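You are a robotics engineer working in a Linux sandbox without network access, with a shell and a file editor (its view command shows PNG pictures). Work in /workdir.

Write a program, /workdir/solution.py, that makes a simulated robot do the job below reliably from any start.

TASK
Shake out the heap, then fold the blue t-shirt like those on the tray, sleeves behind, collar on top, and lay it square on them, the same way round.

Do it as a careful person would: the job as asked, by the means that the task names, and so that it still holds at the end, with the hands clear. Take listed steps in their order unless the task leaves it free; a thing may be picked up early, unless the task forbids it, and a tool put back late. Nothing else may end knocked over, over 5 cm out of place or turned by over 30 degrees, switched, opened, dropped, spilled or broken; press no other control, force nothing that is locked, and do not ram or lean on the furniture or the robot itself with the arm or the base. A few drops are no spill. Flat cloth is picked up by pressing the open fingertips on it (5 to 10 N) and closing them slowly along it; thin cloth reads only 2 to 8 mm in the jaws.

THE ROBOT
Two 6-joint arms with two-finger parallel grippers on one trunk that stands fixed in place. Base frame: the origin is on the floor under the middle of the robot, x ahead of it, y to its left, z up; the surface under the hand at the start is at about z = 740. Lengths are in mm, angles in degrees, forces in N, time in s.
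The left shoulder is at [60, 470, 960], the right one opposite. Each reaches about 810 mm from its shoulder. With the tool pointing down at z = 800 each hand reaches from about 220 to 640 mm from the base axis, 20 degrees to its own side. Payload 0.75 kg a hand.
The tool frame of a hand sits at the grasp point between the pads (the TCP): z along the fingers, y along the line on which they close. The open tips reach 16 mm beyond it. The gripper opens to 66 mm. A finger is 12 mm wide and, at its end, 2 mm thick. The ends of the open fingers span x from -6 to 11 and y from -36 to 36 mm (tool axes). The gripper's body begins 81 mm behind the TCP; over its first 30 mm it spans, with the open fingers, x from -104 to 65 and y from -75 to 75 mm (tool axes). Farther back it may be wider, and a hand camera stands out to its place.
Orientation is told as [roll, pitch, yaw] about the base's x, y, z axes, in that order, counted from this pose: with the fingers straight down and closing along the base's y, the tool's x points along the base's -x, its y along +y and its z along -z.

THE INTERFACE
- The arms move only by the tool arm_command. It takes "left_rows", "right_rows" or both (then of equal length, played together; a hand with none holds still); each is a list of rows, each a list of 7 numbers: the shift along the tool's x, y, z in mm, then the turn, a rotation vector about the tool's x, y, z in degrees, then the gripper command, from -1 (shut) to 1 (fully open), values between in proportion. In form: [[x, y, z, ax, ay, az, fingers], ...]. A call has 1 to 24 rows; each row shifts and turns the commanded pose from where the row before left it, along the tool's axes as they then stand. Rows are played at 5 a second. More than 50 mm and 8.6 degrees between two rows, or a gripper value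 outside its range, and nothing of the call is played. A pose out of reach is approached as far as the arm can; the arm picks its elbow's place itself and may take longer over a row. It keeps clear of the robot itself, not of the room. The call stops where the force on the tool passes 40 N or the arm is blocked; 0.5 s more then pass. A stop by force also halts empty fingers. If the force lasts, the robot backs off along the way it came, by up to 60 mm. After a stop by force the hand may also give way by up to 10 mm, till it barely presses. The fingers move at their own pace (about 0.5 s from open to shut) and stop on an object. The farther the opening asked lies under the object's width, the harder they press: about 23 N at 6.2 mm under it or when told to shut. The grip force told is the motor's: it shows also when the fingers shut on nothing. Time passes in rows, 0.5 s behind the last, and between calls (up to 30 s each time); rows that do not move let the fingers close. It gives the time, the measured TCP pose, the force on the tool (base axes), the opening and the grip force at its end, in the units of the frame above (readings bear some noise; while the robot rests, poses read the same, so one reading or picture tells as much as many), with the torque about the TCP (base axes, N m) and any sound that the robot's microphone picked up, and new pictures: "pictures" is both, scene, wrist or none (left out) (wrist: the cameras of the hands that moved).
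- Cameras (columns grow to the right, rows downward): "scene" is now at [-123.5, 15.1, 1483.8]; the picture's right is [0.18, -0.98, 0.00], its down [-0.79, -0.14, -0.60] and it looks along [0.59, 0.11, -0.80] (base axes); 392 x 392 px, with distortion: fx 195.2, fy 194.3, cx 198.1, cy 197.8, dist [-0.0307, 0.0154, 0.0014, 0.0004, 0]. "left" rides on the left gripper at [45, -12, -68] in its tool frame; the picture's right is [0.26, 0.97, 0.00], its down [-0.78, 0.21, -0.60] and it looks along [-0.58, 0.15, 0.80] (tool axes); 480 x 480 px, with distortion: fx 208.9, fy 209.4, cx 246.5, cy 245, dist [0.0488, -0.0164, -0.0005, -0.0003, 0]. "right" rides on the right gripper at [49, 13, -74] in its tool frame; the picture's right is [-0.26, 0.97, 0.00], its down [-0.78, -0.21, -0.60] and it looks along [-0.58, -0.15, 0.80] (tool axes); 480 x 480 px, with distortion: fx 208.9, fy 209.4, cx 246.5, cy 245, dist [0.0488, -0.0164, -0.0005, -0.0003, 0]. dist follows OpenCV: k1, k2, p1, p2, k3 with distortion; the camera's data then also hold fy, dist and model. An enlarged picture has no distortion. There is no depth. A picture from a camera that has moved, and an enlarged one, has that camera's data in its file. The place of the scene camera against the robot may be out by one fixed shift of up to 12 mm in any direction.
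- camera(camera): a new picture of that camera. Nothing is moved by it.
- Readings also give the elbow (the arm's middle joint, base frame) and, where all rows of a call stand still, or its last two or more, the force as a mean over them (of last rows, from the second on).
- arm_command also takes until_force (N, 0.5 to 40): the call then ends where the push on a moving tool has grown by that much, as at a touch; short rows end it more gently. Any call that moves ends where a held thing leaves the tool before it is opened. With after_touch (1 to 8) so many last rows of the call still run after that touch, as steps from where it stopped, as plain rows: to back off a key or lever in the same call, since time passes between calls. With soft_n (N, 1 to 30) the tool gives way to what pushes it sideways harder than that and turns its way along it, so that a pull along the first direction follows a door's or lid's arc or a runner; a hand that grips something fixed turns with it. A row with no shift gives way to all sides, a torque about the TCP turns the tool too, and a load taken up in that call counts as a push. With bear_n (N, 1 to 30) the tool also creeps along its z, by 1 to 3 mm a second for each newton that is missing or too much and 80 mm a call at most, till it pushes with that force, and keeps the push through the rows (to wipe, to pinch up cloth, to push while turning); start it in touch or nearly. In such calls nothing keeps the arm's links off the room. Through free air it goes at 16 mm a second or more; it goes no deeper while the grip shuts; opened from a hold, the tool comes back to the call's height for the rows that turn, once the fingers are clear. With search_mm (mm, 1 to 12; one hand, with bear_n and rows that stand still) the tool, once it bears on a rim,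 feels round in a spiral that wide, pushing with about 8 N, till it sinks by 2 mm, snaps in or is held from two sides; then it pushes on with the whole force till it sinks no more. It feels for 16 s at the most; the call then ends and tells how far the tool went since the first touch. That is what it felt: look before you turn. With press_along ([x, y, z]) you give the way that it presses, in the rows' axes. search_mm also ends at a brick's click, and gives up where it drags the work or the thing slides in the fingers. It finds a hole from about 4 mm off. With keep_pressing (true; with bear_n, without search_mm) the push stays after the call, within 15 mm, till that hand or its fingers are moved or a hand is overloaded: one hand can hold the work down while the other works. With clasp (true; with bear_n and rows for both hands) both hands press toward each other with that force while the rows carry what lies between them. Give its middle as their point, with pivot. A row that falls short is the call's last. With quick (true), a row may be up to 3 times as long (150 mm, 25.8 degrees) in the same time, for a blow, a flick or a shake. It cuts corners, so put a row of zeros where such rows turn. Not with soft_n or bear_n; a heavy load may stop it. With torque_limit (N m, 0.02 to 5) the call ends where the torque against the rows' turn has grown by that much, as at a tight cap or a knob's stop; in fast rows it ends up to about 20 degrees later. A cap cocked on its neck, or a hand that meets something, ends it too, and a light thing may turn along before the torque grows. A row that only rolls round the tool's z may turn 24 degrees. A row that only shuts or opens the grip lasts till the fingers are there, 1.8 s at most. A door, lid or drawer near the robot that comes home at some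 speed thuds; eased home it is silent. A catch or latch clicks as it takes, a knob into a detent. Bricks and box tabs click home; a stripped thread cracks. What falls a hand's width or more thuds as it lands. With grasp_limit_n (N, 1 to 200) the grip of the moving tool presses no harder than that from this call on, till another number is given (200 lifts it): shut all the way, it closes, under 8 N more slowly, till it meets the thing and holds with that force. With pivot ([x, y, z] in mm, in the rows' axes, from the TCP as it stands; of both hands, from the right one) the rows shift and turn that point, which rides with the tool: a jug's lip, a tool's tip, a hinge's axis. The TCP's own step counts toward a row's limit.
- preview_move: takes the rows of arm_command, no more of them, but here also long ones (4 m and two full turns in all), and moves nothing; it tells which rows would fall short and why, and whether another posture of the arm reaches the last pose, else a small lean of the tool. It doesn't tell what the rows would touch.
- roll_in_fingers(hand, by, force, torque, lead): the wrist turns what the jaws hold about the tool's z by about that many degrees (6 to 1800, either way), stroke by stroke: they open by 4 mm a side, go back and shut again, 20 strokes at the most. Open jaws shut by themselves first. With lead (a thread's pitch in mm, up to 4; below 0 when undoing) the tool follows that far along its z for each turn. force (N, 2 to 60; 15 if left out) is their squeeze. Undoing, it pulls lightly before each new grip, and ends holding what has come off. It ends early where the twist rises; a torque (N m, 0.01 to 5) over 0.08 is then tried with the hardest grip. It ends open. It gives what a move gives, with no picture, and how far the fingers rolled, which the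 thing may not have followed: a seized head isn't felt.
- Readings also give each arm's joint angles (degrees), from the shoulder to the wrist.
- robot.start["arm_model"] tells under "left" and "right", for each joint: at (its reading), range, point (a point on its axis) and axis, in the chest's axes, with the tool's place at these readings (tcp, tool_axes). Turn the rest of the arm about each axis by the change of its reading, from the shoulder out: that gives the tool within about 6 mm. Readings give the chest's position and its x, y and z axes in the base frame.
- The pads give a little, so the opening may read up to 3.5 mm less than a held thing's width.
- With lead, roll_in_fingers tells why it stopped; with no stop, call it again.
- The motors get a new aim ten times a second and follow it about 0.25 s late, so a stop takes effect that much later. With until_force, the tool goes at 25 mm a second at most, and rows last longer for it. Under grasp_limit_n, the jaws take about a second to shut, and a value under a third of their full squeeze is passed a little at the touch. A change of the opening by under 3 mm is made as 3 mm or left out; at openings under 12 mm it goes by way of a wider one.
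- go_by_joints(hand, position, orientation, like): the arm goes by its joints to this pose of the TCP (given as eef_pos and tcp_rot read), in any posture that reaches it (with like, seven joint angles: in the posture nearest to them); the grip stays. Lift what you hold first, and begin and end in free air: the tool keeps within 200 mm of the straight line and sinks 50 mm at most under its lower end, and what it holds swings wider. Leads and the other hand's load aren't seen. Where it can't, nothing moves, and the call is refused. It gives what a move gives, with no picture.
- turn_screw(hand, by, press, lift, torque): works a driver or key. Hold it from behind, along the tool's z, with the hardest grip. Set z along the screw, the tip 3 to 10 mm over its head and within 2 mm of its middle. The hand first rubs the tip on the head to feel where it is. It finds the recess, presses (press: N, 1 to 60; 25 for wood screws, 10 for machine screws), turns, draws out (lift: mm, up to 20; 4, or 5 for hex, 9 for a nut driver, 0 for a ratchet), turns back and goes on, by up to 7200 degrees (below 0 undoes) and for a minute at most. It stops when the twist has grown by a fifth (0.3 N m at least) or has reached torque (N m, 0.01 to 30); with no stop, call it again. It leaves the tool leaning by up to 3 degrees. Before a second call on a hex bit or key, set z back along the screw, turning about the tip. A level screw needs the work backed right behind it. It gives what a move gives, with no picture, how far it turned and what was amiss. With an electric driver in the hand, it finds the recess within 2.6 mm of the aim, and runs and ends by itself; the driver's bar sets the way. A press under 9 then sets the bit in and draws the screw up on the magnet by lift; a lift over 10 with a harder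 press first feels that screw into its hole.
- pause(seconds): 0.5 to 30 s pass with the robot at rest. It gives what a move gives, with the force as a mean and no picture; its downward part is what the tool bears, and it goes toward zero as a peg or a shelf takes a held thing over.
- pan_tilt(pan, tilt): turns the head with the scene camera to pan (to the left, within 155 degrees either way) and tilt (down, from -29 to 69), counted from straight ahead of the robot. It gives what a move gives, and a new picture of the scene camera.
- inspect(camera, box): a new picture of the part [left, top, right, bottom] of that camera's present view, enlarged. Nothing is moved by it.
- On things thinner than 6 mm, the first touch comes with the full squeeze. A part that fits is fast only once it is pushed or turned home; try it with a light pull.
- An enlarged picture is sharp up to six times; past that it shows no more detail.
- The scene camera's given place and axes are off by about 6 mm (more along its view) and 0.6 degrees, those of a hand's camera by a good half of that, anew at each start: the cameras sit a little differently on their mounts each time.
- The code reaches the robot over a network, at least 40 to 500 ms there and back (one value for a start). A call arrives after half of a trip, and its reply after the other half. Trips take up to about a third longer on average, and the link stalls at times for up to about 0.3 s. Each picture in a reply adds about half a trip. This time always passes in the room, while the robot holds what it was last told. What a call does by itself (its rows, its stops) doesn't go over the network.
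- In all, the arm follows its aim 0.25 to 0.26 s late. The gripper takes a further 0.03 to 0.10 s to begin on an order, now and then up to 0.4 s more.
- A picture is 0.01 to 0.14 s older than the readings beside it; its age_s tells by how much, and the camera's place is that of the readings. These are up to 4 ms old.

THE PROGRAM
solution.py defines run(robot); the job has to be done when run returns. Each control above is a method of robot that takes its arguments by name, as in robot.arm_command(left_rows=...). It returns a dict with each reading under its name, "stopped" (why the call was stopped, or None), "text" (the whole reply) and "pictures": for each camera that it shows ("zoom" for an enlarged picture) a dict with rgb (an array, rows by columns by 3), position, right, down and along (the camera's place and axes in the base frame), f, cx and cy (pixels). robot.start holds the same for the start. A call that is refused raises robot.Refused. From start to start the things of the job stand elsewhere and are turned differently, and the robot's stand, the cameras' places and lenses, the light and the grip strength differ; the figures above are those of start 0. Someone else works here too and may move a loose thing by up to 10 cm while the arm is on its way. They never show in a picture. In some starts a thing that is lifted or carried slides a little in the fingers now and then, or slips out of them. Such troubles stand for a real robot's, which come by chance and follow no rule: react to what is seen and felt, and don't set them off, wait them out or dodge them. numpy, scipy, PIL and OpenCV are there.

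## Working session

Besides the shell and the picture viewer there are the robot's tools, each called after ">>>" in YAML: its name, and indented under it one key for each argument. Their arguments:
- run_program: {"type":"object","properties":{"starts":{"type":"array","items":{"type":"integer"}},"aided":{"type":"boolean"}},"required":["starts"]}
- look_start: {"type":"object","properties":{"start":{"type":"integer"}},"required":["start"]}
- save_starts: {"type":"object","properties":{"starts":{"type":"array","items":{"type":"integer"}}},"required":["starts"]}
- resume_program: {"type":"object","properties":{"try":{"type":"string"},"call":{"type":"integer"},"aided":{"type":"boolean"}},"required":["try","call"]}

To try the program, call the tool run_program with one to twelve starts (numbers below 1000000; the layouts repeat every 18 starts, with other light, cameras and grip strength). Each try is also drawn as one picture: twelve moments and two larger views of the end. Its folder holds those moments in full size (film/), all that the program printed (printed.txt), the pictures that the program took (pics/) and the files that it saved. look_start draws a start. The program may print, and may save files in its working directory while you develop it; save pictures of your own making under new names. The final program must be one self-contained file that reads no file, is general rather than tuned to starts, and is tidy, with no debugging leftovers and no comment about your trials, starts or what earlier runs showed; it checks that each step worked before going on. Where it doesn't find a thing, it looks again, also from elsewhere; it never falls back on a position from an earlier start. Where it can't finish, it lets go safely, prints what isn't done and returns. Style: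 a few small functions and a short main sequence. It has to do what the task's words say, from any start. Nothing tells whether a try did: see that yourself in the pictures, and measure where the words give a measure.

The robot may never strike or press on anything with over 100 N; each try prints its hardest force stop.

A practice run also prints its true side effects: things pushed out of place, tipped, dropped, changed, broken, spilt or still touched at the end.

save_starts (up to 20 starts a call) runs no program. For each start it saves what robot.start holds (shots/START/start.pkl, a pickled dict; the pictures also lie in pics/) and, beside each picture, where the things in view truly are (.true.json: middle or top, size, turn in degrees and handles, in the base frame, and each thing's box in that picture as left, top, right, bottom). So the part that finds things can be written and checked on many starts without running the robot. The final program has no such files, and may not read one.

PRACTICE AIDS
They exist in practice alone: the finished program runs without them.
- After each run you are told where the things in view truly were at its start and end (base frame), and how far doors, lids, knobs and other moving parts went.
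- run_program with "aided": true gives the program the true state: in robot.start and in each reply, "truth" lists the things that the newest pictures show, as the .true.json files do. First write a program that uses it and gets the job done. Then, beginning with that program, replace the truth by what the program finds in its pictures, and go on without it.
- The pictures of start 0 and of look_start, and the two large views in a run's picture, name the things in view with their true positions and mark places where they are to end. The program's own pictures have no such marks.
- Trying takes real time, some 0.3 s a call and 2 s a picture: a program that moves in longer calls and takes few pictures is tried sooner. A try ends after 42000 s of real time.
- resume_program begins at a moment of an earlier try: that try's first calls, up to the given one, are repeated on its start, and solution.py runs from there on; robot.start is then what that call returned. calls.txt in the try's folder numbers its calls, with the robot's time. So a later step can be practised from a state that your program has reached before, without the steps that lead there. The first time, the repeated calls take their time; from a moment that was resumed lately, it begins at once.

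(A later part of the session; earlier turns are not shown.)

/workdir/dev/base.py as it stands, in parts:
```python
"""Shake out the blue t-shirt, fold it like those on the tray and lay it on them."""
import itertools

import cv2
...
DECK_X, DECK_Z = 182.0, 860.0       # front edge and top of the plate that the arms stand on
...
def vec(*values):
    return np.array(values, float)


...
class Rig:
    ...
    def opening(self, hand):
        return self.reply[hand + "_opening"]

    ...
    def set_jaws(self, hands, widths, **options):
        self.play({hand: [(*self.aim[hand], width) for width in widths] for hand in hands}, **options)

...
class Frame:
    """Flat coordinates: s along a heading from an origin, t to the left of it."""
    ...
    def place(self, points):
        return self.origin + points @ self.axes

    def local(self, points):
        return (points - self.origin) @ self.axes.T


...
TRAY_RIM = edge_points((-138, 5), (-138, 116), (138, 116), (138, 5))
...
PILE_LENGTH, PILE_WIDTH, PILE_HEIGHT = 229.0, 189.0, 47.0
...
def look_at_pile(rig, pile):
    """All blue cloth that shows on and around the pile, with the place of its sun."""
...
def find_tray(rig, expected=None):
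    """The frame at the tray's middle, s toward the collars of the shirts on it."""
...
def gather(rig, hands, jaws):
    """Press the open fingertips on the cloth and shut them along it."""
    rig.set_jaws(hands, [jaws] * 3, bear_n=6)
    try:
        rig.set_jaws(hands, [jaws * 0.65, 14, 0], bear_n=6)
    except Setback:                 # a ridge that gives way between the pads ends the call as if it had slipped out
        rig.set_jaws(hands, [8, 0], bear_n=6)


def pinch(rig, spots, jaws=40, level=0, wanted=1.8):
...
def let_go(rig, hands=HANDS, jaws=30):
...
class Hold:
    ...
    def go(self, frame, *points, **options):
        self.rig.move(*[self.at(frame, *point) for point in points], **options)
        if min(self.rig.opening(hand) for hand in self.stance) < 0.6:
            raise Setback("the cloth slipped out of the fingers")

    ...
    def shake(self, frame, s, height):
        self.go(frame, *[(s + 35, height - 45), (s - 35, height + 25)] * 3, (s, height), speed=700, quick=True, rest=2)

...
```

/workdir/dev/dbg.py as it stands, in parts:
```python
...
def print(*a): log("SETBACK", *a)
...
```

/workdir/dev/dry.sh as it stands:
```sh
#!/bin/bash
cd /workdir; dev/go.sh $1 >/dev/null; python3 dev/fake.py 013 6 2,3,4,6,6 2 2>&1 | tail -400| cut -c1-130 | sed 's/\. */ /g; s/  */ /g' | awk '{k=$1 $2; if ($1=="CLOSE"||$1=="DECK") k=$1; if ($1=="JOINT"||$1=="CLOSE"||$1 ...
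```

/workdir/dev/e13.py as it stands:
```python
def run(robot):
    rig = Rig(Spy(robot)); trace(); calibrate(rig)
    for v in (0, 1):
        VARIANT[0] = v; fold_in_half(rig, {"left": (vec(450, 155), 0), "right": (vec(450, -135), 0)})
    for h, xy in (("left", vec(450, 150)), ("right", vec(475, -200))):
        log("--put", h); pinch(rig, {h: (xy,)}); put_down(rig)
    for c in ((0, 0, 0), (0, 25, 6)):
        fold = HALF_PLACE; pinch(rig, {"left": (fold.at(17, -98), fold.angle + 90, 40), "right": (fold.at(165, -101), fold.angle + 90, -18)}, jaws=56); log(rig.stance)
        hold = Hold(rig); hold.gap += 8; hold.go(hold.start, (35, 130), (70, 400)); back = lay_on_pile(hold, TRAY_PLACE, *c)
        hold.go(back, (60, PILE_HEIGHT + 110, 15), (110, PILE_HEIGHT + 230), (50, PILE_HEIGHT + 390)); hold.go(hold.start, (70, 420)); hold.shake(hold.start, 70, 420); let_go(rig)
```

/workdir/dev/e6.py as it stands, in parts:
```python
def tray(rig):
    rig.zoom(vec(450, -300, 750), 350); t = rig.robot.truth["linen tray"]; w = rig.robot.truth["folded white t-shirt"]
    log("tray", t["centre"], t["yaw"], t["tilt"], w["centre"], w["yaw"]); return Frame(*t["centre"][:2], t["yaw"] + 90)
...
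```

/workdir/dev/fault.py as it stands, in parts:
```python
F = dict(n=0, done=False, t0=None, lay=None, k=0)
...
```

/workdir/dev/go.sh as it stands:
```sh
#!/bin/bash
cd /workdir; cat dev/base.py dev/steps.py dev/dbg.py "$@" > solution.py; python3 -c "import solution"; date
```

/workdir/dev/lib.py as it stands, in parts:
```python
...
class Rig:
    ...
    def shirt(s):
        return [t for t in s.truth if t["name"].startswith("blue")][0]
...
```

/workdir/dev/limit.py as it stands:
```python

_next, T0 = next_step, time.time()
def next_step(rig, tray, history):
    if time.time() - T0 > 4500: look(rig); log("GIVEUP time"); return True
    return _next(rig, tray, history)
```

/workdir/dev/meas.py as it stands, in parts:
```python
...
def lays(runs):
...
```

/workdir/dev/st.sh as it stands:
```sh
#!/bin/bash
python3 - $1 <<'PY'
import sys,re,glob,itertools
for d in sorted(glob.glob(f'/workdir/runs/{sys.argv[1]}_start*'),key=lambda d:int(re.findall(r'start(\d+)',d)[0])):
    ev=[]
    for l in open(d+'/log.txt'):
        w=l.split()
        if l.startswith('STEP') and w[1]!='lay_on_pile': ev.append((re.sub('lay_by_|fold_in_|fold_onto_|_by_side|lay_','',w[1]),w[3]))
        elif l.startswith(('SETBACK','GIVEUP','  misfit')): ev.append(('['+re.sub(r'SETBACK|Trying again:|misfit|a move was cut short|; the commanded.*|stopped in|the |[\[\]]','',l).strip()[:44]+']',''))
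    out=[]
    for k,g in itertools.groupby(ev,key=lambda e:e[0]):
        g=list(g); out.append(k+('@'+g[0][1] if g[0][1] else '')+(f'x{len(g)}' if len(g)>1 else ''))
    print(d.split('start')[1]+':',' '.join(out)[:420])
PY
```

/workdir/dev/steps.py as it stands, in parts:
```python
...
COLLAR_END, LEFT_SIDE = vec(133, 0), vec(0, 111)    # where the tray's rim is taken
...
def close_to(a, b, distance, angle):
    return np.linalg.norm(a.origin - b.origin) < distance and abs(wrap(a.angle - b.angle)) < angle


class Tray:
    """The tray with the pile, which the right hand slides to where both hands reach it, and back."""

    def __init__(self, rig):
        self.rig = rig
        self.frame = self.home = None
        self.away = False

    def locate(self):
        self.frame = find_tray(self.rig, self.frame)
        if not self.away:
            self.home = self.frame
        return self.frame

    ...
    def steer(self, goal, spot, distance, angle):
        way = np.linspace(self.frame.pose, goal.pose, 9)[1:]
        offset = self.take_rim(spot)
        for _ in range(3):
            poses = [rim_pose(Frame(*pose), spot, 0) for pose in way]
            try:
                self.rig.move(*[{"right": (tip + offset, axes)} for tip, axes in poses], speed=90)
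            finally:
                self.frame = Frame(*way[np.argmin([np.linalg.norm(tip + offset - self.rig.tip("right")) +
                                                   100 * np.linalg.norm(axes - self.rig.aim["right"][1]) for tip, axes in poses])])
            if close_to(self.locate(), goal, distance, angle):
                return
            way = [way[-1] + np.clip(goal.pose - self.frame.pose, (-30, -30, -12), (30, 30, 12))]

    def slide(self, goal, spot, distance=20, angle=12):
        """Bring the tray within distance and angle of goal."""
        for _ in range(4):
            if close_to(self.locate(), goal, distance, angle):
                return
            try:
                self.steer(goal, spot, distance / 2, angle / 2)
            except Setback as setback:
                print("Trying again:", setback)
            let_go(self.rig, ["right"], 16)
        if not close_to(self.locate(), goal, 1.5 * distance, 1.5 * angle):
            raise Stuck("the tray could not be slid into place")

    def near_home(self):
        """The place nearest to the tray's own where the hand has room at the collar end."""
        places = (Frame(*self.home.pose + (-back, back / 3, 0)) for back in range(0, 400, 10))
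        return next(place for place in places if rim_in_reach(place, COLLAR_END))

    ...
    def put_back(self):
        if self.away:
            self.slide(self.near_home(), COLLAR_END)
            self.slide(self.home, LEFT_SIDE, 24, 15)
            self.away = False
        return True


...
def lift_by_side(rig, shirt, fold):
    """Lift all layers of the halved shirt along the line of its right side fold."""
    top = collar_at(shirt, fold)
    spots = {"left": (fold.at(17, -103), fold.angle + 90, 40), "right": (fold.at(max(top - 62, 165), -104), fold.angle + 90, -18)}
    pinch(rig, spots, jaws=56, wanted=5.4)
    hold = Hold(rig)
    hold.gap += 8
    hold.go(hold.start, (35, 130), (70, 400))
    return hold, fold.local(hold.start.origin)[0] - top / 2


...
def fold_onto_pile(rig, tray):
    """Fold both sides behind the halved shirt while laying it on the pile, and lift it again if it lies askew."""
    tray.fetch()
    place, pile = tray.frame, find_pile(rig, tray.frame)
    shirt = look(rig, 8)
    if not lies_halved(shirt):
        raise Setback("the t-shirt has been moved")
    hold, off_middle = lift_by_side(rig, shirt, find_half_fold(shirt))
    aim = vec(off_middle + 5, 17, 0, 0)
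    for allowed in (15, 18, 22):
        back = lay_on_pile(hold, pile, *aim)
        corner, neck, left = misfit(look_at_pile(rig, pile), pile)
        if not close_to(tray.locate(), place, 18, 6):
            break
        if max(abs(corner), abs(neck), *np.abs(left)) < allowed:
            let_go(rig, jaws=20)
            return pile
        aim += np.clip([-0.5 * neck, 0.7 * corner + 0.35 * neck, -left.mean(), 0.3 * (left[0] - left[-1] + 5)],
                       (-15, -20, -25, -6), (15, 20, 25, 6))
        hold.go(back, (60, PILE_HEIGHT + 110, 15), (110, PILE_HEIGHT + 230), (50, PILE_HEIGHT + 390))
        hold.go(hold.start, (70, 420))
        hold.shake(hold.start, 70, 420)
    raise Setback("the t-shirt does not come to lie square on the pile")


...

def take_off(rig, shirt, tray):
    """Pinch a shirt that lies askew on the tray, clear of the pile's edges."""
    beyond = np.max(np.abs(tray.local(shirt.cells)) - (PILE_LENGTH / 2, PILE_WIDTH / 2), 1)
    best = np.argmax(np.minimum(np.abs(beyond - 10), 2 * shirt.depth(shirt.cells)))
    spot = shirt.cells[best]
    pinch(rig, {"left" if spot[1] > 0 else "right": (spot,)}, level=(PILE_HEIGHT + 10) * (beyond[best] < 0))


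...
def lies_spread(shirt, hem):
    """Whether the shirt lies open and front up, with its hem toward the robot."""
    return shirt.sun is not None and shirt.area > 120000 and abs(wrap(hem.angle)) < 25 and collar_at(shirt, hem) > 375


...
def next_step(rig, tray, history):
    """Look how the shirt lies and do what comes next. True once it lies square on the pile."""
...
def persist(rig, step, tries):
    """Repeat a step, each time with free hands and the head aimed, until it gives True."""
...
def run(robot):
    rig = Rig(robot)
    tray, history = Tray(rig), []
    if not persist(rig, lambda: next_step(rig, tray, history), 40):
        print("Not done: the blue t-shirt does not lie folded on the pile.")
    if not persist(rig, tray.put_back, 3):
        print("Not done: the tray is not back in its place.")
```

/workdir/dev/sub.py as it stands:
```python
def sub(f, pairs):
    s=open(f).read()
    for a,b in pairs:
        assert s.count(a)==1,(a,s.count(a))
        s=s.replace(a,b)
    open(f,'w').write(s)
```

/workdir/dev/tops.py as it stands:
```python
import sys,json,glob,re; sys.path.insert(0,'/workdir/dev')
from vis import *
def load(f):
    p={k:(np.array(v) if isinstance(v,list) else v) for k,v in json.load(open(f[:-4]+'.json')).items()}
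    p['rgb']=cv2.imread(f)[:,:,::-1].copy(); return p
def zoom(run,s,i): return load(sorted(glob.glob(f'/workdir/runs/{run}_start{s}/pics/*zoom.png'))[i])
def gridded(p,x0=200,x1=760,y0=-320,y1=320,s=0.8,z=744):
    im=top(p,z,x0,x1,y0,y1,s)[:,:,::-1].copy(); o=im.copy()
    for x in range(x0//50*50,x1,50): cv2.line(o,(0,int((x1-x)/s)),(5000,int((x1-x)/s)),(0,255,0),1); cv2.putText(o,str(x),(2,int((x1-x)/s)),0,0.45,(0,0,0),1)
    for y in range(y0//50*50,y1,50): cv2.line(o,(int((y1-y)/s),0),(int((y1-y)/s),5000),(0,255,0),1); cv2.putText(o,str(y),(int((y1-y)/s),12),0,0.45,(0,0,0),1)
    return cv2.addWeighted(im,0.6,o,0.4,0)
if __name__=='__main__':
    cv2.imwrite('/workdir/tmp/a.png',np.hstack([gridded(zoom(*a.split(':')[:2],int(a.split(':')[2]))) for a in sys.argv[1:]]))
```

```bash
cd /workdir && python3 - <<'EOF'
import sys; sys.path.insert(0,'dev')
from sub import sub
sub('dev/base.py',[('''    try:
        rig.set_jaws(hands, [jaws * 0.65, 14, 0], bear_n=6)
    except Setback:                 # a ridge that gives way between the pads ends the call as if it had slipped out
        rig.set_jaws(hands, [8, 0], bear_n=6)
''','''    for widths in ([jaws * 0.65, 14, 0], [8, 0], [0]):
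        with contextlib.suppress(Setback):      # a ridge that gives way ends the call as if it had slipped out
            return rig.set_jaws(hands, widths, bear_n=6)
    rig.set_jaws(hands, [0])
'''),('import itertools\n','import contextlib\nimport itertools\n')])
sub('dev/steps.py',[
('''            if close_to(self.locate(), goal, distance, angle):
                return
            way =''','''            twisted = self.rig.opening("right") > 11
            if close_to(self.locate(), goal, distance, angle) or twisted:
                return
            way ='''),
('''    def slide(self, goal, spot, distance=20, angle=12):
        """Bring the tray within distance and angle of goal."""
        for _ in range(4):''','''    def slide(self, goal, spot, distance, angle):
        """Bring the tray within distance and angle of goal."""
        for _ in range(5):'''),
('let_go(self.rig, ["right"], 16)','let_go(self.rig, ["right"], np.clip(self.rig.opening("right") + 10, 16, 28))'),
('''        """The place nearest to the tray's own where the hand has room at the collar end."""
        places = (Frame(*self.home.pose + (-back, back / 3, 0)) for back in range(0, 400, 10))''',
'''        """The place nearest to the tray's own where the hand has room at the collar end."""
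        places = (Frame(*self.home.pose + (-back, back / 3, 0)) for back in range(0, 400, 10))'''),
('''        if not self.away:
            self.home = self.frame
''','''        if not self.away:
            self.home = clear_of_deck(self.frame)
'''),
('''class Tray:
''','''def clear_of_deck(tray):
    """The tray's place, a little farther out where a higher pile would touch the robot's deck."""
    return Frame(*tray.pose + (np.clip(DECK_X + 10 - tray.place(TRAY_RIM)[:, 0].min(), 0, 24), 0, 0))


class Tray:
'''),
('self.slide(self.near_home(), COLLAR_END)','self.slide(self.near_home(), COLLAR_END, 17, 12)'),
('''    for allowed in (15, 18, 22):
        back =''','''    for allowed in (10, 14, 20):
        hold.go(hold.start, (70, 420))
        hold.shake(hold.start, 70, 420)
        back ='''),
('''(50, PILE_HEIGHT + 390))
        hold.go(hold.start, (70, 420))
        hold.shake(hold.start, 70, 420)
''','''(50, PILE_HEIGHT + 390))
'''),
('hold.go(hold.start, (35, 130), (70, 400))','hold.go(hold.start, (35, 130))'),
('max(abs(corner), abs(neck), *np.abs(left)) < allowed','max(abs(corner), abs(neck), *np.abs(left), np.ptp(left) - 2) < allowed'),
('aim = vec(off_middle + 5, 17, 0, 0)','aim = vec(off_middle + 6, 17, 1, 0)'),
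('''    if not persist(rig, lambda: next_step(rig, tray, history), 40):
        print("Not done: the blue t-shirt does not lie folded on the pile.")
    if not persist(rig, tray.put_back, 3):
        print("Not done: the tray is not back in its place.")
''','''    folded = persist(rig, lambda: next_step(rig, tray, history), 40)
    if not persist(rig, tray.put_back, 3):
        print("Not done: the tray is not back in its place.")
    if not (folded and persist(rig, lambda: covers_pile(rig, tray.frame), 1)):
        print("Not done: the blue t-shirt does not lie folded on the pile.")
'''),
('''def take_off(''','''def covers_pile(rig, tray):
    return np.linalg.norm(look_at_pile(rig, tray).centre - tray.origin) < 40


def take_off('''),
('''    return shirt.sun is not None and shirt.area > 120000 and abs''','''    even = shirt.sun is not None and abs(hem.local(shirt.sun)[1]) < 20
    return even and shirt.area > 120000 and abs'''),
])
EOF
grep -h -B1 "STEP fold_in_half" runs/02[678]_start*/log.txt | grep hem | python3 -c "
import sys,re,numpy as np
o=[]
for l in sys.stdin:
    f=eval(re.search(r'F(\[.*?\])',l).group(1)); s=np.array(re.search(r'sun \[(.*?)\]',l).group(1).split(),float); a=np.radians(f[2]); o.append((round((s-f[:2])@[-np.sin(a),np.cos(a)]),int(float(l.split('patch')[1].split()[0])/1000)))
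print(sorted(x for x,_ in o)); print(sorted(x for _,x in o))"
sed -i 's/    for v in (0, 1):/    for v in (1,):/; s/VARIANT\[0\] = v; //; s/((0, 0, 0), (0, 25, 6))/((0, 17, 0, 0), (0, 37, 25, 6))/' dev/e13.py; bash dev/dry.sh dev/e13.py | tail -22; dev/go.sh dev/limit.py
```

```text
[-28, -13, -9, -9, -7, -4, -3, -2, -1, -1, -1, -1, 0, 0, 0, 1, 1, 2, 2, 3, 3, 3, 3, 3, 4, 4, 4, 4, 5, 5, 5, 5, 6, 6, 6, 7, 10, 14, 16]
[128, 131, 132, 132, 132, 133, 134, 134, 134, 134, 134, 135, 135, 135, 135, 136, 136, 136, 136, 136, 137, 138, 138, 138, 139, 139, 139, 139, 139, 139, 140, 141, 141, 141, 143, 144, 147, 147, 148]
 sight [3 2, 4 2, 0 0]
 sight [6 3, -4 5, 0 0]
STEP fold_in_half after 5 {'left': [450 0, 155 0, 0 0], 'right': [450 0, -135 0, 0 0]}
--put left
--put right
{'left': (np float64(-75 92948968596309), 10), 'right': (np float64(-73 05733893097229), -20)}
STEP lay_on_pile after 44 F[475, -200, -72] 0 17 0 0
JOINT right [ 432 -296 847 ] 339 [ 14 13 123 49 31 37 ] 31 0
{'left': (np float64(-75 92948968596309), 10), 'right': (np float64(-73 05733893097229), -20)}
STEP lay_on_pile after 59 F[475, -200, -72] 0 37 25 6
JOINT right [ 432 -295 847 ] 339 [ 14 13 123 49 31 37 ] 31 0

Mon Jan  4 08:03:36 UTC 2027
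```

```bash
cd /workdir && python3 - <<'EOF'
import sys; sys.path.insert(0,'dev')
from sub import sub
sub('dev/steps.py',[('''        self.frame = find_tray(self.rig, self.frame)
        if not self.away:
''','''        """Look where the tray stands. Where it is first seen, or where someone else has put it, is its place."""
        before, self.frame = self.frame, find_tray(self.rig, self.frame)
        if before is None or not (self.away or close_to(self.frame, before, 15, 6)):
''')])
EOF
dev/go.sh dev/limit.py
```

```text
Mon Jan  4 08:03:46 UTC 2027
```

>>> run_program:
  starts: [36,37,38,41,43,44,45,47,48,51,52,53]

```text
start 36: the program ran to its end; ended at 249 s after 142 calls; force stops 0; side effects: none; picture: runs/029_start36/film.png
truly, at the start (base frame, mm): blue t-shirt middle [459.0, 52.0, 774.0], its own corners (two of the hem, then the upper outer ends) [[384.0, 78.0, 741.0], [453.0, 58.0, 741.0], [461.0, -58.0, 741.0], [442.0, 143.0, 741.0]], the middle of its top edge [529.0, -6.0, 748.0], 20% lying open; folded white t-shirt middle [306.0, -467.0, 776.0], turned -101.0 degrees; folded yellow t-shirt middle [316.0, -470.0, 755.0], turned -103.0 degrees; linen tray middle [312.0, -463.0, 746.0], turned -102.0 degrees
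truly, at the end (base frame, mm): blue t-shirt middle [319.0, -464.0, 799.0], its own corners (two of the hem, then the upper outer ends) [[401.0, -451.0, 788.0], [391.0, -516.0, 789.0], [353.0, -446.0, 801.0], [302.0, -468.0, 791.0]], the middle of its top edge [434.0, -471.0, 790.0], 31% lying open; folded white t-shirt middle [332.0, -462.0, 776.0], turned -101.0 degrees; folded yellow t-shirt middle [342.0, -466.0, 755.0], turned -104.0 degrees; linen tray middle [339.0, -458.0, 746.0], turned -103.0 degrees

start 37: the program ran to its end; ended at 218 s after 119 calls; force stops 0; side effects: none; picture: runs/029_start37/film.png
truly, at the start (base frame, mm): blue t-shirt middle [443.0, -81.0, 774.0], its own corners (two of the hem, then the upper outer ends) [[365.0, -66.0, 741.0], [436.0, -76.0, 741.0], [462.0, -190.0, 741.0], [412.0, 7.0, 741.0]], the middle of its top edge [521.0, -128.0, 748.0], 20% lying open
truly, at the end (base frame, mm): blue t-shirt middle [440.0, -548.0, 798.0], its own corners (two of the hem, then the upper outer ends) [[503.0, -502.0, 788.0], [537.0, -571.0, 794.0], [458.0, -513.0, 798.0], [453.0, -556.0, 794.0]], the middle of its top edge [553.0, -511.0, 788.0], 31% lying open; folded white t-shirt middle [448.0, -542.0, 776.0], turned -71.0 degrees; folded yellow t-shirt middle [456.0, -536.0, 755.0], turned -74.0 degrees; linen tray middle [451.0, -536.0, 746.0], turned -73.0 degrees

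start 38: the program ran to its end; ended at 197 s after 112 calls; force stops 0; side effects: none; picture: runs/029_start38/film.png
truly, at the start (base frame, mm): blue t-shirt middle [443.0, -104.0, 774.0], its own corners (two of the hem, then the upper outer ends) [[363.0, -98.0, 741.0], [435.0, -100.0, 741.0], [472.0, -210.0, 741.0], [402.0, -20.0, 741.0]], the middle of its top edge [525.0, -143.0, 748.0], 20% lying open
truly, at the end (base frame, mm): blue t-shirt middle [334.0, -544.0, 799.0], its own corners (two of the hem, then the upper outer ends) [[397.0, -515.0, 794.0], [436.0, -583.0, 795.0], [363.0, -510.0, 803.0], [341.0, -545.0, 796.0]], the middle of its top edge [451.0, -536.0, 789.0], 31% lying open; folded white t-shirt middle [349.0, -549.0, 776.0], turned -79.0 degrees; folded yellow t-shirt middle [360.0, -537.0, 755.0], turned -82.0 degrees; linen tray middle [353.0, -543.0, 746.0], turned -81.0 degrees

start 41: the program ran to its end; ended at 229 s after 164 calls; force stops 0; side effects: none; picture: runs/029_start41/film.png
truly, at the start (base frame, mm): blue t-shirt middle [372.0, 30.0, 774.0], its own corners (two of the hem, then the upper outer ends) [[293.0, 18.0, 741.0], [364.0, 33.0, 741.0], [427.0, -65.0, 741.0], [313.0, 103.0, 741.0]], the middle of its top edge [461.0, 13.0, 748.0], 20% lying open; folded white t-shirt middle [395.0, -456.0, 776.0], turned -77.0 degrees; folded yellow t-shirt middle [406.0, -444.0, 755.0], turned -80.0 degrees; linen tray middle [399.0, -450.0, 746.0], turned -79.0 degrees
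truly, at the end (base frame, mm): blue t-shirt middle [388.0, -443.0, 799.0], its own corners (two of the hem, then the upper outer ends) [[478.0, -394.0, 788.0], [470.0, -461.0, 791.0], [420.0, -417.0, 796.0], [384.0, -453.0, 792.0]], the middle of its top edge [496.0, -421.0, 791.0], 30% lying open; folded white t-shirt middle [392.0, -439.0, 776.0], turned -85.0 degrees; folded yellow t-shirt middle [402.0, -433.0, 755.0], turned -87.0 degrees; linen tray middle [397.0, -434.0, 746.0], turned -86.0 degrees

start 43: the program ran to its end; ended at 254 s after 162 calls; force stops 0; side effects: none; picture: runs/029_start43/film.png
truly, at the start (base frame, mm): blue t-shirt middle [368.0, 77.0, 774.0], its own corners (two of the hem, then the upper outer ends) [[288.0, 75.0, 741.0], [360.0, 81.0, 741.0], [409.0, -25.0, 741.0], [318.0, 157.0, 741.0]], the middle of its top edge [454.0, 48.0, 748.0], 20% lying open; folded white t-shirt middle [385.0, -469.0, 776.0], turned -82.0 degrees; folded yellow t-shirt middle [395.0, -464.0, 755.0], turned -85.0 degrees; linen tray middle [390.0, -464.0, 746.0], turned -83.0 degrees
truly, at the end (base frame, mm): blue t-shirt middle [362.0, -462.0, 798.0], its own corners (two of the hem, then the upper outer ends) [[450.0, -446.0, 788.0], [454.0, -486.0, 788.0], [378.0, -430.0, 797.0], [384.0, -485.0, 790.0]], the middle of its top edge [477.0, -452.0, 789.0], 30% lying open; folded white t-shirt middle [373.0, -462.0, 776.0], turned -85.0 degrees; folded yellow t-shirt middle [383.0, -460.0, 755.0], turned -88.0 degrees; linen tray middle [377.0, -457.0, 746.0], turned -86.0 degrees

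start 44: the program ran to its end; ended at 293 s after 228 calls; force stops 0; side effects: none; picture: runs/029_start44/film.png
truly, at the start (base frame, mm): blue t-shirt middle [412.0, 107.0, 774.0], its own corners (two of the hem, then the upper outer ends) [[345.0, 62.0, 741.0], [403.0, 106.0, 741.0], [501.0, 42.0, 741.0], [327.0, 148.0, 741.0]], the middle of its top edge [500.0, 128.0, 748.0], 20% lying open
truly, at the end (base frame, mm): blue t-shirt middle [343.0, -393.0, 797.0], its own corners (two of the hem, then the upper outer ends) [[437.0, -358.0, 788.0], [424.0, -445.0, 796.0], [387.0, -362.0, 794.0], [348.0, -388.0, 792.0]], the middle of its top edge [454.0, -416.0, 789.0], 31% lying open; folded white t-shirt middle [351.0, -398.0, 776.0], turned -99.0 degrees; folded yellow t-shirt middle [360.0, -396.0, 755.0], turned -102.0 degrees; linen tray middle [357.0, -391.0, 746.0], turned -98.0 degrees

start 45: the program ran to its end; ended at 221 s after 128 calls; force stops 0; side effects: none; picture: runs/029_start45/film.png
truly, at the start (base frame, mm): blue t-shirt middle [386.0, -59.0, 774.0], its own corners (two of the hem, then the upper outer ends) [[306.0, -57.0, 741.0], [378.0, -55.0, 741.0], [422.0, -163.0, 741.0], [341.0, 23.0, 741.0]], the middle of its top edge [470.0, -93.0, 748.0], 20% lying open
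truly, at the end (base frame, mm): blue t-shirt middle [342.0, -539.0, 800.0], its own corners (two of the hem, then the upper outer ends) [[405.0, -508.0, 788.0], [420.0, -561.0, 796.0], [348.0, -491.0, 801.0], [367.0, -539.0, 787.0]], the middle of its top edge [455.0, -501.0, 788.0], 30% lying open; folded white t-shirt middle [352.0, -536.0, 776.0], turned -72.0 degrees; folded yellow t-shirt middle [361.0, -524.0, 755.0], turned -74.0 degrees; linen tray middle [354.0, -530.0, 746.0], turned -73.0 degrees

start 47: the program ran to its end; ended at 233 s after 136 calls; force stops 0; side effects: none; picture: runs/029_start47/film.png
truly, at the start (base frame, mm): blue t-shirt middle [424.0, -12.0, 774.0], its own corners (two of the hem, then the upper outer ends) [[359.0, -58.0, 741.0], [415.0, -13.0, 741.0], [515.0, -74.0, 741.0], [339.0, 27.0, 741.0]], the middle of its top edge [512.0, 11.0, 748.0], 20% lying open
truly, at the end (base frame, mm): blue t-shirt middle [431.0, -550.0, 799.0], its own corners (two of the hem, then the upper outer ends) [[511.0, -525.0, 788.0], [488.0, -606.0, 799.0], [480.0, -538.0, 803.0], [450.0, -555.0, 787.0]], the middle of its top edge [550.0, -549.0, 788.0], 31% lying open; folded white t-shirt middle [441.0, -550.0, 776.0], turned -91.0 degrees; folded yellow t-shirt middle [451.0, -553.0, 755.0], turned -93.0 degrees; linen tray middle [447.0, -546.0, 746.0], turned -92.0 degrees

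start 48: the program ran to its end; ended at 220 s after 147 calls; force stops 0; side effects: none; picture: runs/029_start48/film.png
truly, at the start (base frame, mm): blue t-shirt middle [325.0, -31.0, 774.0], its own corners (two of the hem, then the upper outer ends) [[245.0, -35.0, 741.0], [317.0, -27.0, 741.0], [369.0, -132.0, 741.0], [274.0, 47.0, 741.0]], the middle of its top edge [412.0, -58.0, 748.0], 20% lying open
truly, at the end (base frame, mm): blue t-shirt middle [466.0, -523.0, 797.0], its own corners (two of the hem, then the upper outer ends) [[553.0, -478.0, 788.0], [543.0, -560.0, 797.0], [481.0, -514.0, 801.0], [465.0, -515.0, 787.0]], the middle of its top edge [579.0, -495.0, 793.0], 31% lying open; folded white t-shirt middle [476.0, -519.0, 776.0], turned -83.0 degrees; folded yellow t-shirt middle [487.0, -513.0, 755.0], turned -86.0 degrees; linen tray middle [480.0, -514.0, 746.0], turned -84.0 degrees

start 51: the program ran to its end; ended at 167 s after 112 calls; force stops 0; side effects: none; picture: runs/029_start51/film.png
truly, at the start (base frame, mm): blue t-shirt middle [492.0, 83.0, 774.0], its own corners (two of the hem, then the upper outer ends) [[413.0, 68.0, 741.0], [483.0, 85.0, 741.0], [549.0, -11.0, 741.0], [431.0, 153.0, 741.0]], the middle of its top edge [582.0, 68.0, 748.0], 20% lying open
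truly, at the end (base frame, mm): blue t-shirt middle [417.0, -442.0, 799.0], its own corners (two of the hem, then the upper outer ends) [[486.0, -438.0, 788.0], [502.0, -514.0, 797.0], [426.0, -398.0, 807.0], [441.0, -431.0, 794.0]], the middle of its top edge [532.0, -471.0, 788.0], 29% lying open; folded white t-shirt middle [429.0, -445.0, 776.0], turned -93.0 degrees; folded yellow t-shirt middle [441.0, -441.0, 755.0], turned -96.0 degrees; linen tray middle [433.0, -441.0, 746.0], turned -95.0 degrees

start 52: the program ran to its end; ended at 222 s after 143 calls; force stops 0; side effects: none; picture: runs/029_start52/film.png
truly, at the start (base frame, mm): blue t-shirt middle [446.0, 97.0, 774.0], its own corners (two of the hem, then the upper outer ends) [[367.0, 106.0, 741.0], [439.0, 102.0, 741.0], [473.0, -10.0, 741.0], [409.0, 183.0, 741.0]], the middle of its top edge [527.0, 56.0, 748.0], 20% lying open; folded white t-shirt middle [433.0, -373.0, 776.0], turned -65.0 degrees; folded yellow t-shirt middle [440.0, -369.0, 755.0], turned -67.0 degrees; linen tray middle [436.0, -367.0, 746.0], turned -66.0 degrees
truly, at the end (base frame, mm): blue t-shirt middle [417.0, -379.0, 797.0], its own corners (two of the hem, then the upper outer ends) [[482.0, -342.0, 788.0], [521.0, -382.0, 794.0], [412.0, -335.0, 796.0], [442.0, -391.0, 787.0]], the middle of its top edge [529.0, -337.0, 791.0], 31% lying open; folded white t-shirt middle [429.0, -376.0, 776.0], turned -64.0 degrees; folded yellow t-shirt middle [436.0, -372.0, 755.0], turned -67.0 degrees; linen tray middle [432.0, -370.0, 746.0], turned -66.0 degrees

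start 53: the program ran to its end; ended at 203 s after 138 calls; force stops 0; side effects: none; picture: runs/029_start53/film.png
truly, at the start (base frame, mm): blue t-shirt middle [518.0, 25.0, 774.0], its own corners (two of the hem, then the upper outer ends) [[439.0, 12.0, 741.0], [510.0, 28.0, 741.0], [573.0, -70.0, 741.0], [459.0, 97.0, 741.0]], the middle of its top edge [607.0, 8.0, 748.0], 20% lying open
truly, at the end (base frame, mm): blue t-shirt middle [538.0, -416.0, 799.0], its own corners (two of the hem, then the upper outer ends) [[623.0, -389.0, 788.0], [632.0, -474.0, 791.0], [567.0, -387.0, 799.0], [554.0, -422.0, 795.0]], the middle of its top edge [650.0, -444.0, 788.0], 30% lying open; folded white t-shirt middle [543.0, -417.0, 776.0], turned -99.0 degrees; folded yellow t-shirt middle [553.0, -415.0, 755.0], turned -102.0 degrees; linen tray middle [548.0, -413.0, 746.0], turned -101.0 degrees
```

```bash
cd /workdir; bash dev/st.sh 029; rm -f tmp/a.png; python3 dev/fin2.py 029 36,37,38,41,43,44,45,47,48,51,52,53
```

```text
36: corners@7 hem@27 half@40 pile@53 lift@71 [-9,-11,-27,-20,-16,-13,-11] [13,-5,-11,-7,-4,-4,-2] [13,-4,-10,-5,-3,-2,0] [GIVEUP time]
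37: corners@7 hem@27 half@40 pile@53 lift@73 [0,0,-10,-11,-9,-9,-10] [3,1,-5,-5,-2,-1,-3] [3,2,-5,-3,0,-1,-2]
38: corners@7 hem@27 half@40 pile@53 lift@73 [3,-3,7,4,1,2,2] [4,-4,6,4,3,2,2]
41: corners@7 hem@29 half@42 pile@55 lift@75 [-9,0,-9,-6,1,0,1] [-11,1,-7,-5,2,0,1]
43: corners@7 hem@27 half@40 pile@53 lift@75 [-18,10,-18,-7,0,3,3] [-17,3,-7,3,7,6,5] [-8,-4,-3,2,4,1,0] [-7,-1,-1,2,4,1,0]
44: corners@7 hem@28 half@41 pile@54 [fingers missed tray's rim] lift@136 [7,-4,2,5,7,6,5] [7,-6,2,6,7,6,6] [fingers missed tray's rim]x2 [Giving up: tray could not be slid into place] [Not done: tray is not back in its place.]
45: corners@7 hem@27 half@40 pile@53 lift@75 [-5,-4,-14,1,8,11,13] [4,1,-7,-3,2,6,7] [4,2,-7,-1,2,5,7]
47: corners@7 hem@27 half@40 pile@53 lift@90 [8,-6,-9,-12,-12,-12,-12] [0,-4,-8,-10,-8,-7,-5] [0,-4,-9,-9,-8,-7,-5]
48: corners@7 hem@27 half@40 pile@53 lift@88 [-10,11,-23,-19,-16,-13,-12] [0,4,1,4,5,5,5]x2 [GIVEUP time]
51: corners@7 hem@27 half@40 pile@53 lift@73 [-2,-3,-4,-1,2,4,1] [-2,-3,-3,-1,2,4,2]
52: corners@7 hem@29 half@42 pile@55 lift@91 [5,1,8,12,14,11,6] [3,3,-4,1,3,3,2] [3,3,-4,1,3,2,2]
53: corners@7 hem@26 half@39 pile@52 lift@85 [-10,0,0,0,-1,2,4] [-7,1,0,0,-1,2,5]
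```

View /workdir/tmp/a.png

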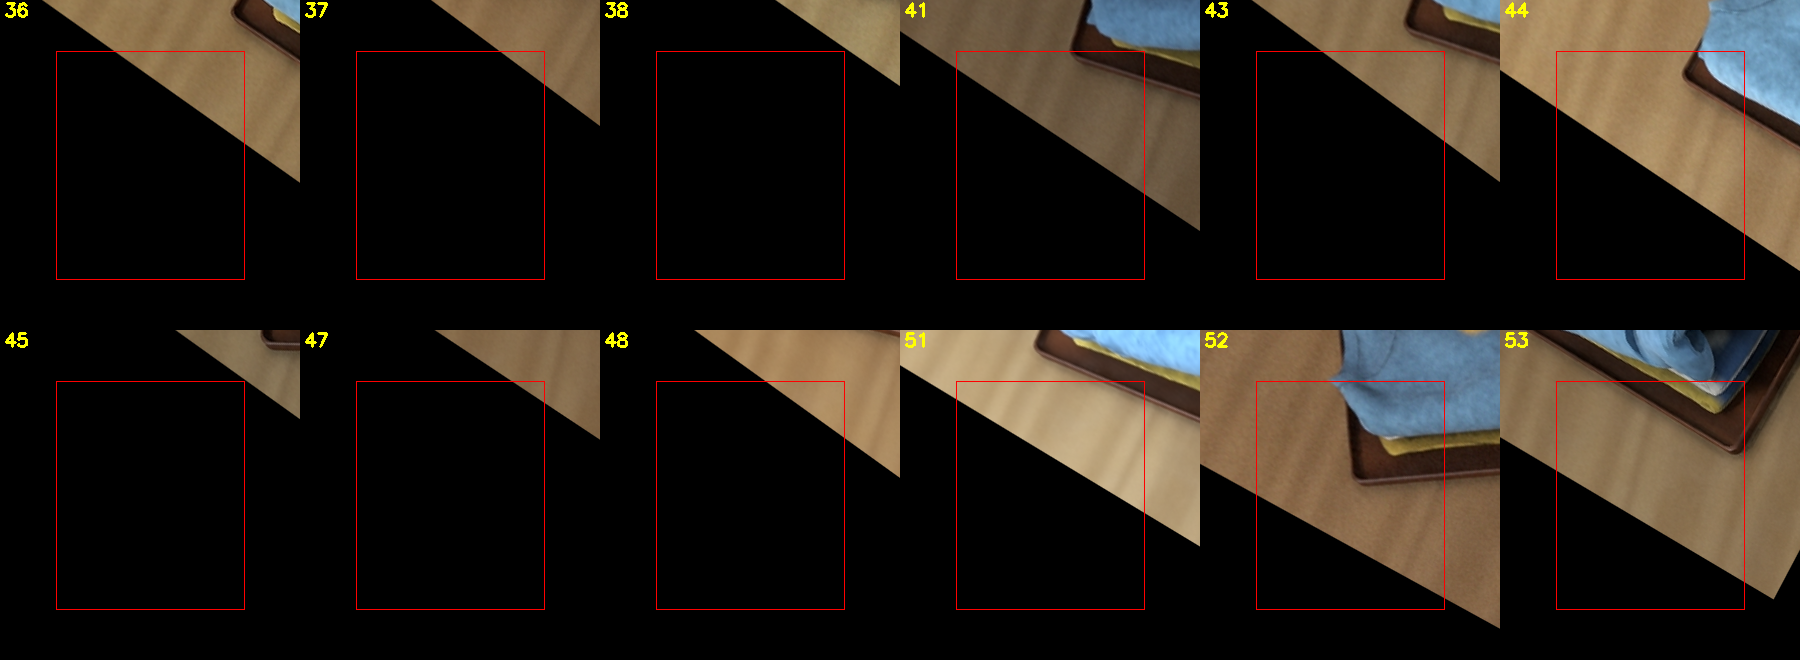

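```bash
cd /workdir; cp dev/base.py dev/base_029.py; cp dev/steps.py dev/steps_029.py; grep lies_square runs/029_start*/log.txt | sed 's/runs.029_start//; s/.log.txt: *lies_square//' | tr '\n' ' '; echo; cat > dev/bey.py <<'EOF'
import sys; sys.path.insert(0,'/workdir/dev')
from meas import *
for name,pile,rigs in lays(sys.argv[1]):
    k=-2 if int(name[:3])>=29 else -1
    if len(rigs)<2: continue
    sh=look_at_pile(rigs[k],pile); c=pile.local(sh.cells); print(name[1:],np.round([*c.min(0),*c.max(0)]).astype(int).tolist(),end=' ')
EOF
python3 dev/bey.py 028,029; echo; rm -f tmp/a.png; python3 dev/fin2.py 029 36,37,38,41,43,44,45,47,48,51,52,53 -2; grep STATE runs/029_start44/log.txt | cut -c1-90; sed -n '/STEP fold_onto_pile/,/STEP lift/p;/lies_square/,$p' runs/029_start44/log.txt | grep -v "^#.*zoom" | python3 -c "
import sys,re
last=''
for l in sys.stdin:
    l=l.strip()
    if l.startswith('.'):
        o=float(l.split('o=')[-1]); m=re.findall(r'\[(.*?)\]',l)
        if o<15.3 or 'bear' in l: print('b' if 'bear' in l else '',[round(float(x)) for x in m[0].split(',')],round(float(m[1].split(',')[2])),'o',o,end=';')
    elif l!=last:
        if 'find_rim' in l: print()
        print(' '+l.replace('find_','').replace('SETBACK Trying again: the fingers',''),end=';')
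        if 'find_tray' in l: last=l
" | sed 's/, /,/g'
```

```text
36 False 37 True 38 True 41 True 43 True 44 True 45 True 47 True 48 False 51 True 52 True 53 True 
28:0 [-126, -110, 114, 102] 28:16 [-125, -113, 117, 99] 28:18 [-122, -116, 109, 101] 28:19 [-128, -114, 114, 109] 28:22 [-121, -131, 118, 102] 28:23 [-120, -113, 119, 101] 28:24 [-121, -113, 105, 100] 28:26 [-122, -106, 123, 109] 28:28 [-121, -108, 109, 101] 28:32 [-120, -119, 124, 102] 28:35 [-119, -110, 109, 102] 29:36 [-130, -127, 112, 103] 29:37 [-122, -120, 120, 102] 29:38 [-122, -109, 112, 108] 29:41 [-122, -116, 117, 104] 29:43 [-122, -115, 112, 107] 29:44 [-123, -108, 114, 110] 29:45 [-120, -115, 117, 110] 29:47 [-120, -112, 115, 98] 29:48 [-122, -130, 121, 109] 29:51 [-120, -107, 107, 108] 29:52 [-121, -111, 119, 106] 29:53 [-122, -115, 118, 108] 
STATE {'home': [367.79780361518146, -422.9219672238971, 1.3146634275253803], 'shift': [-6.
 STEP fold_onto_pile after 54 . .; tray F[368,-422,2];
 rim -1.0; tray F[367,-422,2];b [508,-421,761] 92 o 26.9; [507,-421,760] 92 o 6.7; [516,-337,756] 20 o 11.5; tray F[445,-228,-51]; tray F[445,-227,-51];
 rim 1.0; tray F[444,-227,-50];b [533,-334,757] 39 o 27.2; [532,-331,755] 40 o 7.0; [520,-326,755] 20 o 10.1; tray F[452,-220,-57]; [514,-318,755] 8 o 12.0; tray F[457,-208,-62]; tray F[455,-206,-62];
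 rim -1.0; tray F[455,-207,-62];b [518,-329,757] 28 o 27.4; [518,-324,753] 28 o 0.0;  missed the tray's rim; [517,-321,754] 28 o 14.6; tray F[454,-197,-61];
 rim -3.0; tray F[453,-197,-62];b [518,-315,756] 28 o 27.4; [517,-312,755] 29 o 6.7; [515,-312,755] 21 o 8.7; tray F[457,-202,-62]; [510,-318,755] 11 o 10.4; tray F[459,-204,-66]; [509,-318,755] 4 o 12.0;
 rim -3.0;b [514,-328,757] 24 o 27.4; [513,-324,755] 25 o 6.7; [513,-324,755] 19 o 8.1; tray F[462,-210,-66]; [513,-324,756] 14 o 9.2; tray F[462,-209,-66]; [515,-316,756] 8 o 9.8; tray F[471,-198,-69]; tray F[471,-197,-70]; pile F[462,-189,-70]; fold F[442,222,-71] 0.9 227 [-158.  158.] [80. -2.] 75832.0; fold F[442,222,-71] 0.9 227 [-158.  158.] [80. -2.] 75832.0; STEP lift_by_side after 136 . patch 75832.0 sun [465. 146.] F[442,222,-71]; lies_square True; tray F[473,-198,-69];
 rim -2.0;b [521,-326,756] 21 o 27.7; [519,-319,751] 21 o 0.0;  missed the tray's rim; [517,-315,754] 22 o 14.6; tray F[468,-184,-69];
 rim -3.0;b [517,-312,757] 21 o 27.4; [515,-304,752] 22 o 0.0;  missed the tray's rim; [514,-302,754] 22 o 14.6; tray F[465,-173,-68];
 rim -3.0;b [514,-299,757] 22 o 27.4; [513,-295,755] 22 o 7.0; [510,-395,760] 91 o 12.3; tray F[392,-339,-30]; tray F[397,-341,-30];
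 rim -9.0; tray F[397,-341,-29];b [512,-405,759] 60 o 26.6; [511,-404,758] 61 o 6.7; [503,-405,760] 91 o 10.9; tray F[381,-354,-25]; [488,-407,762] 102 o 11.8; tray F[359,-375,-17]; tray F[357,-375,-17];
 rim -2.0;b [488,-417,760] 73 o 26.9; [487,-416,759] 73 o 6.7; [499,-418,760] 90 o 7.8; tray F[369,-390,-12]; [499,-416,760] 102 o 10.9; [493,-416,762] 114 o 12.9; tray F[362,-398,-9]; tray F[359,-399,-10]; SETBACK Giving up: the tray could not be slid into place; SETBACK Not done: the tray is not back in its place.; real 5032.145448207855;
```

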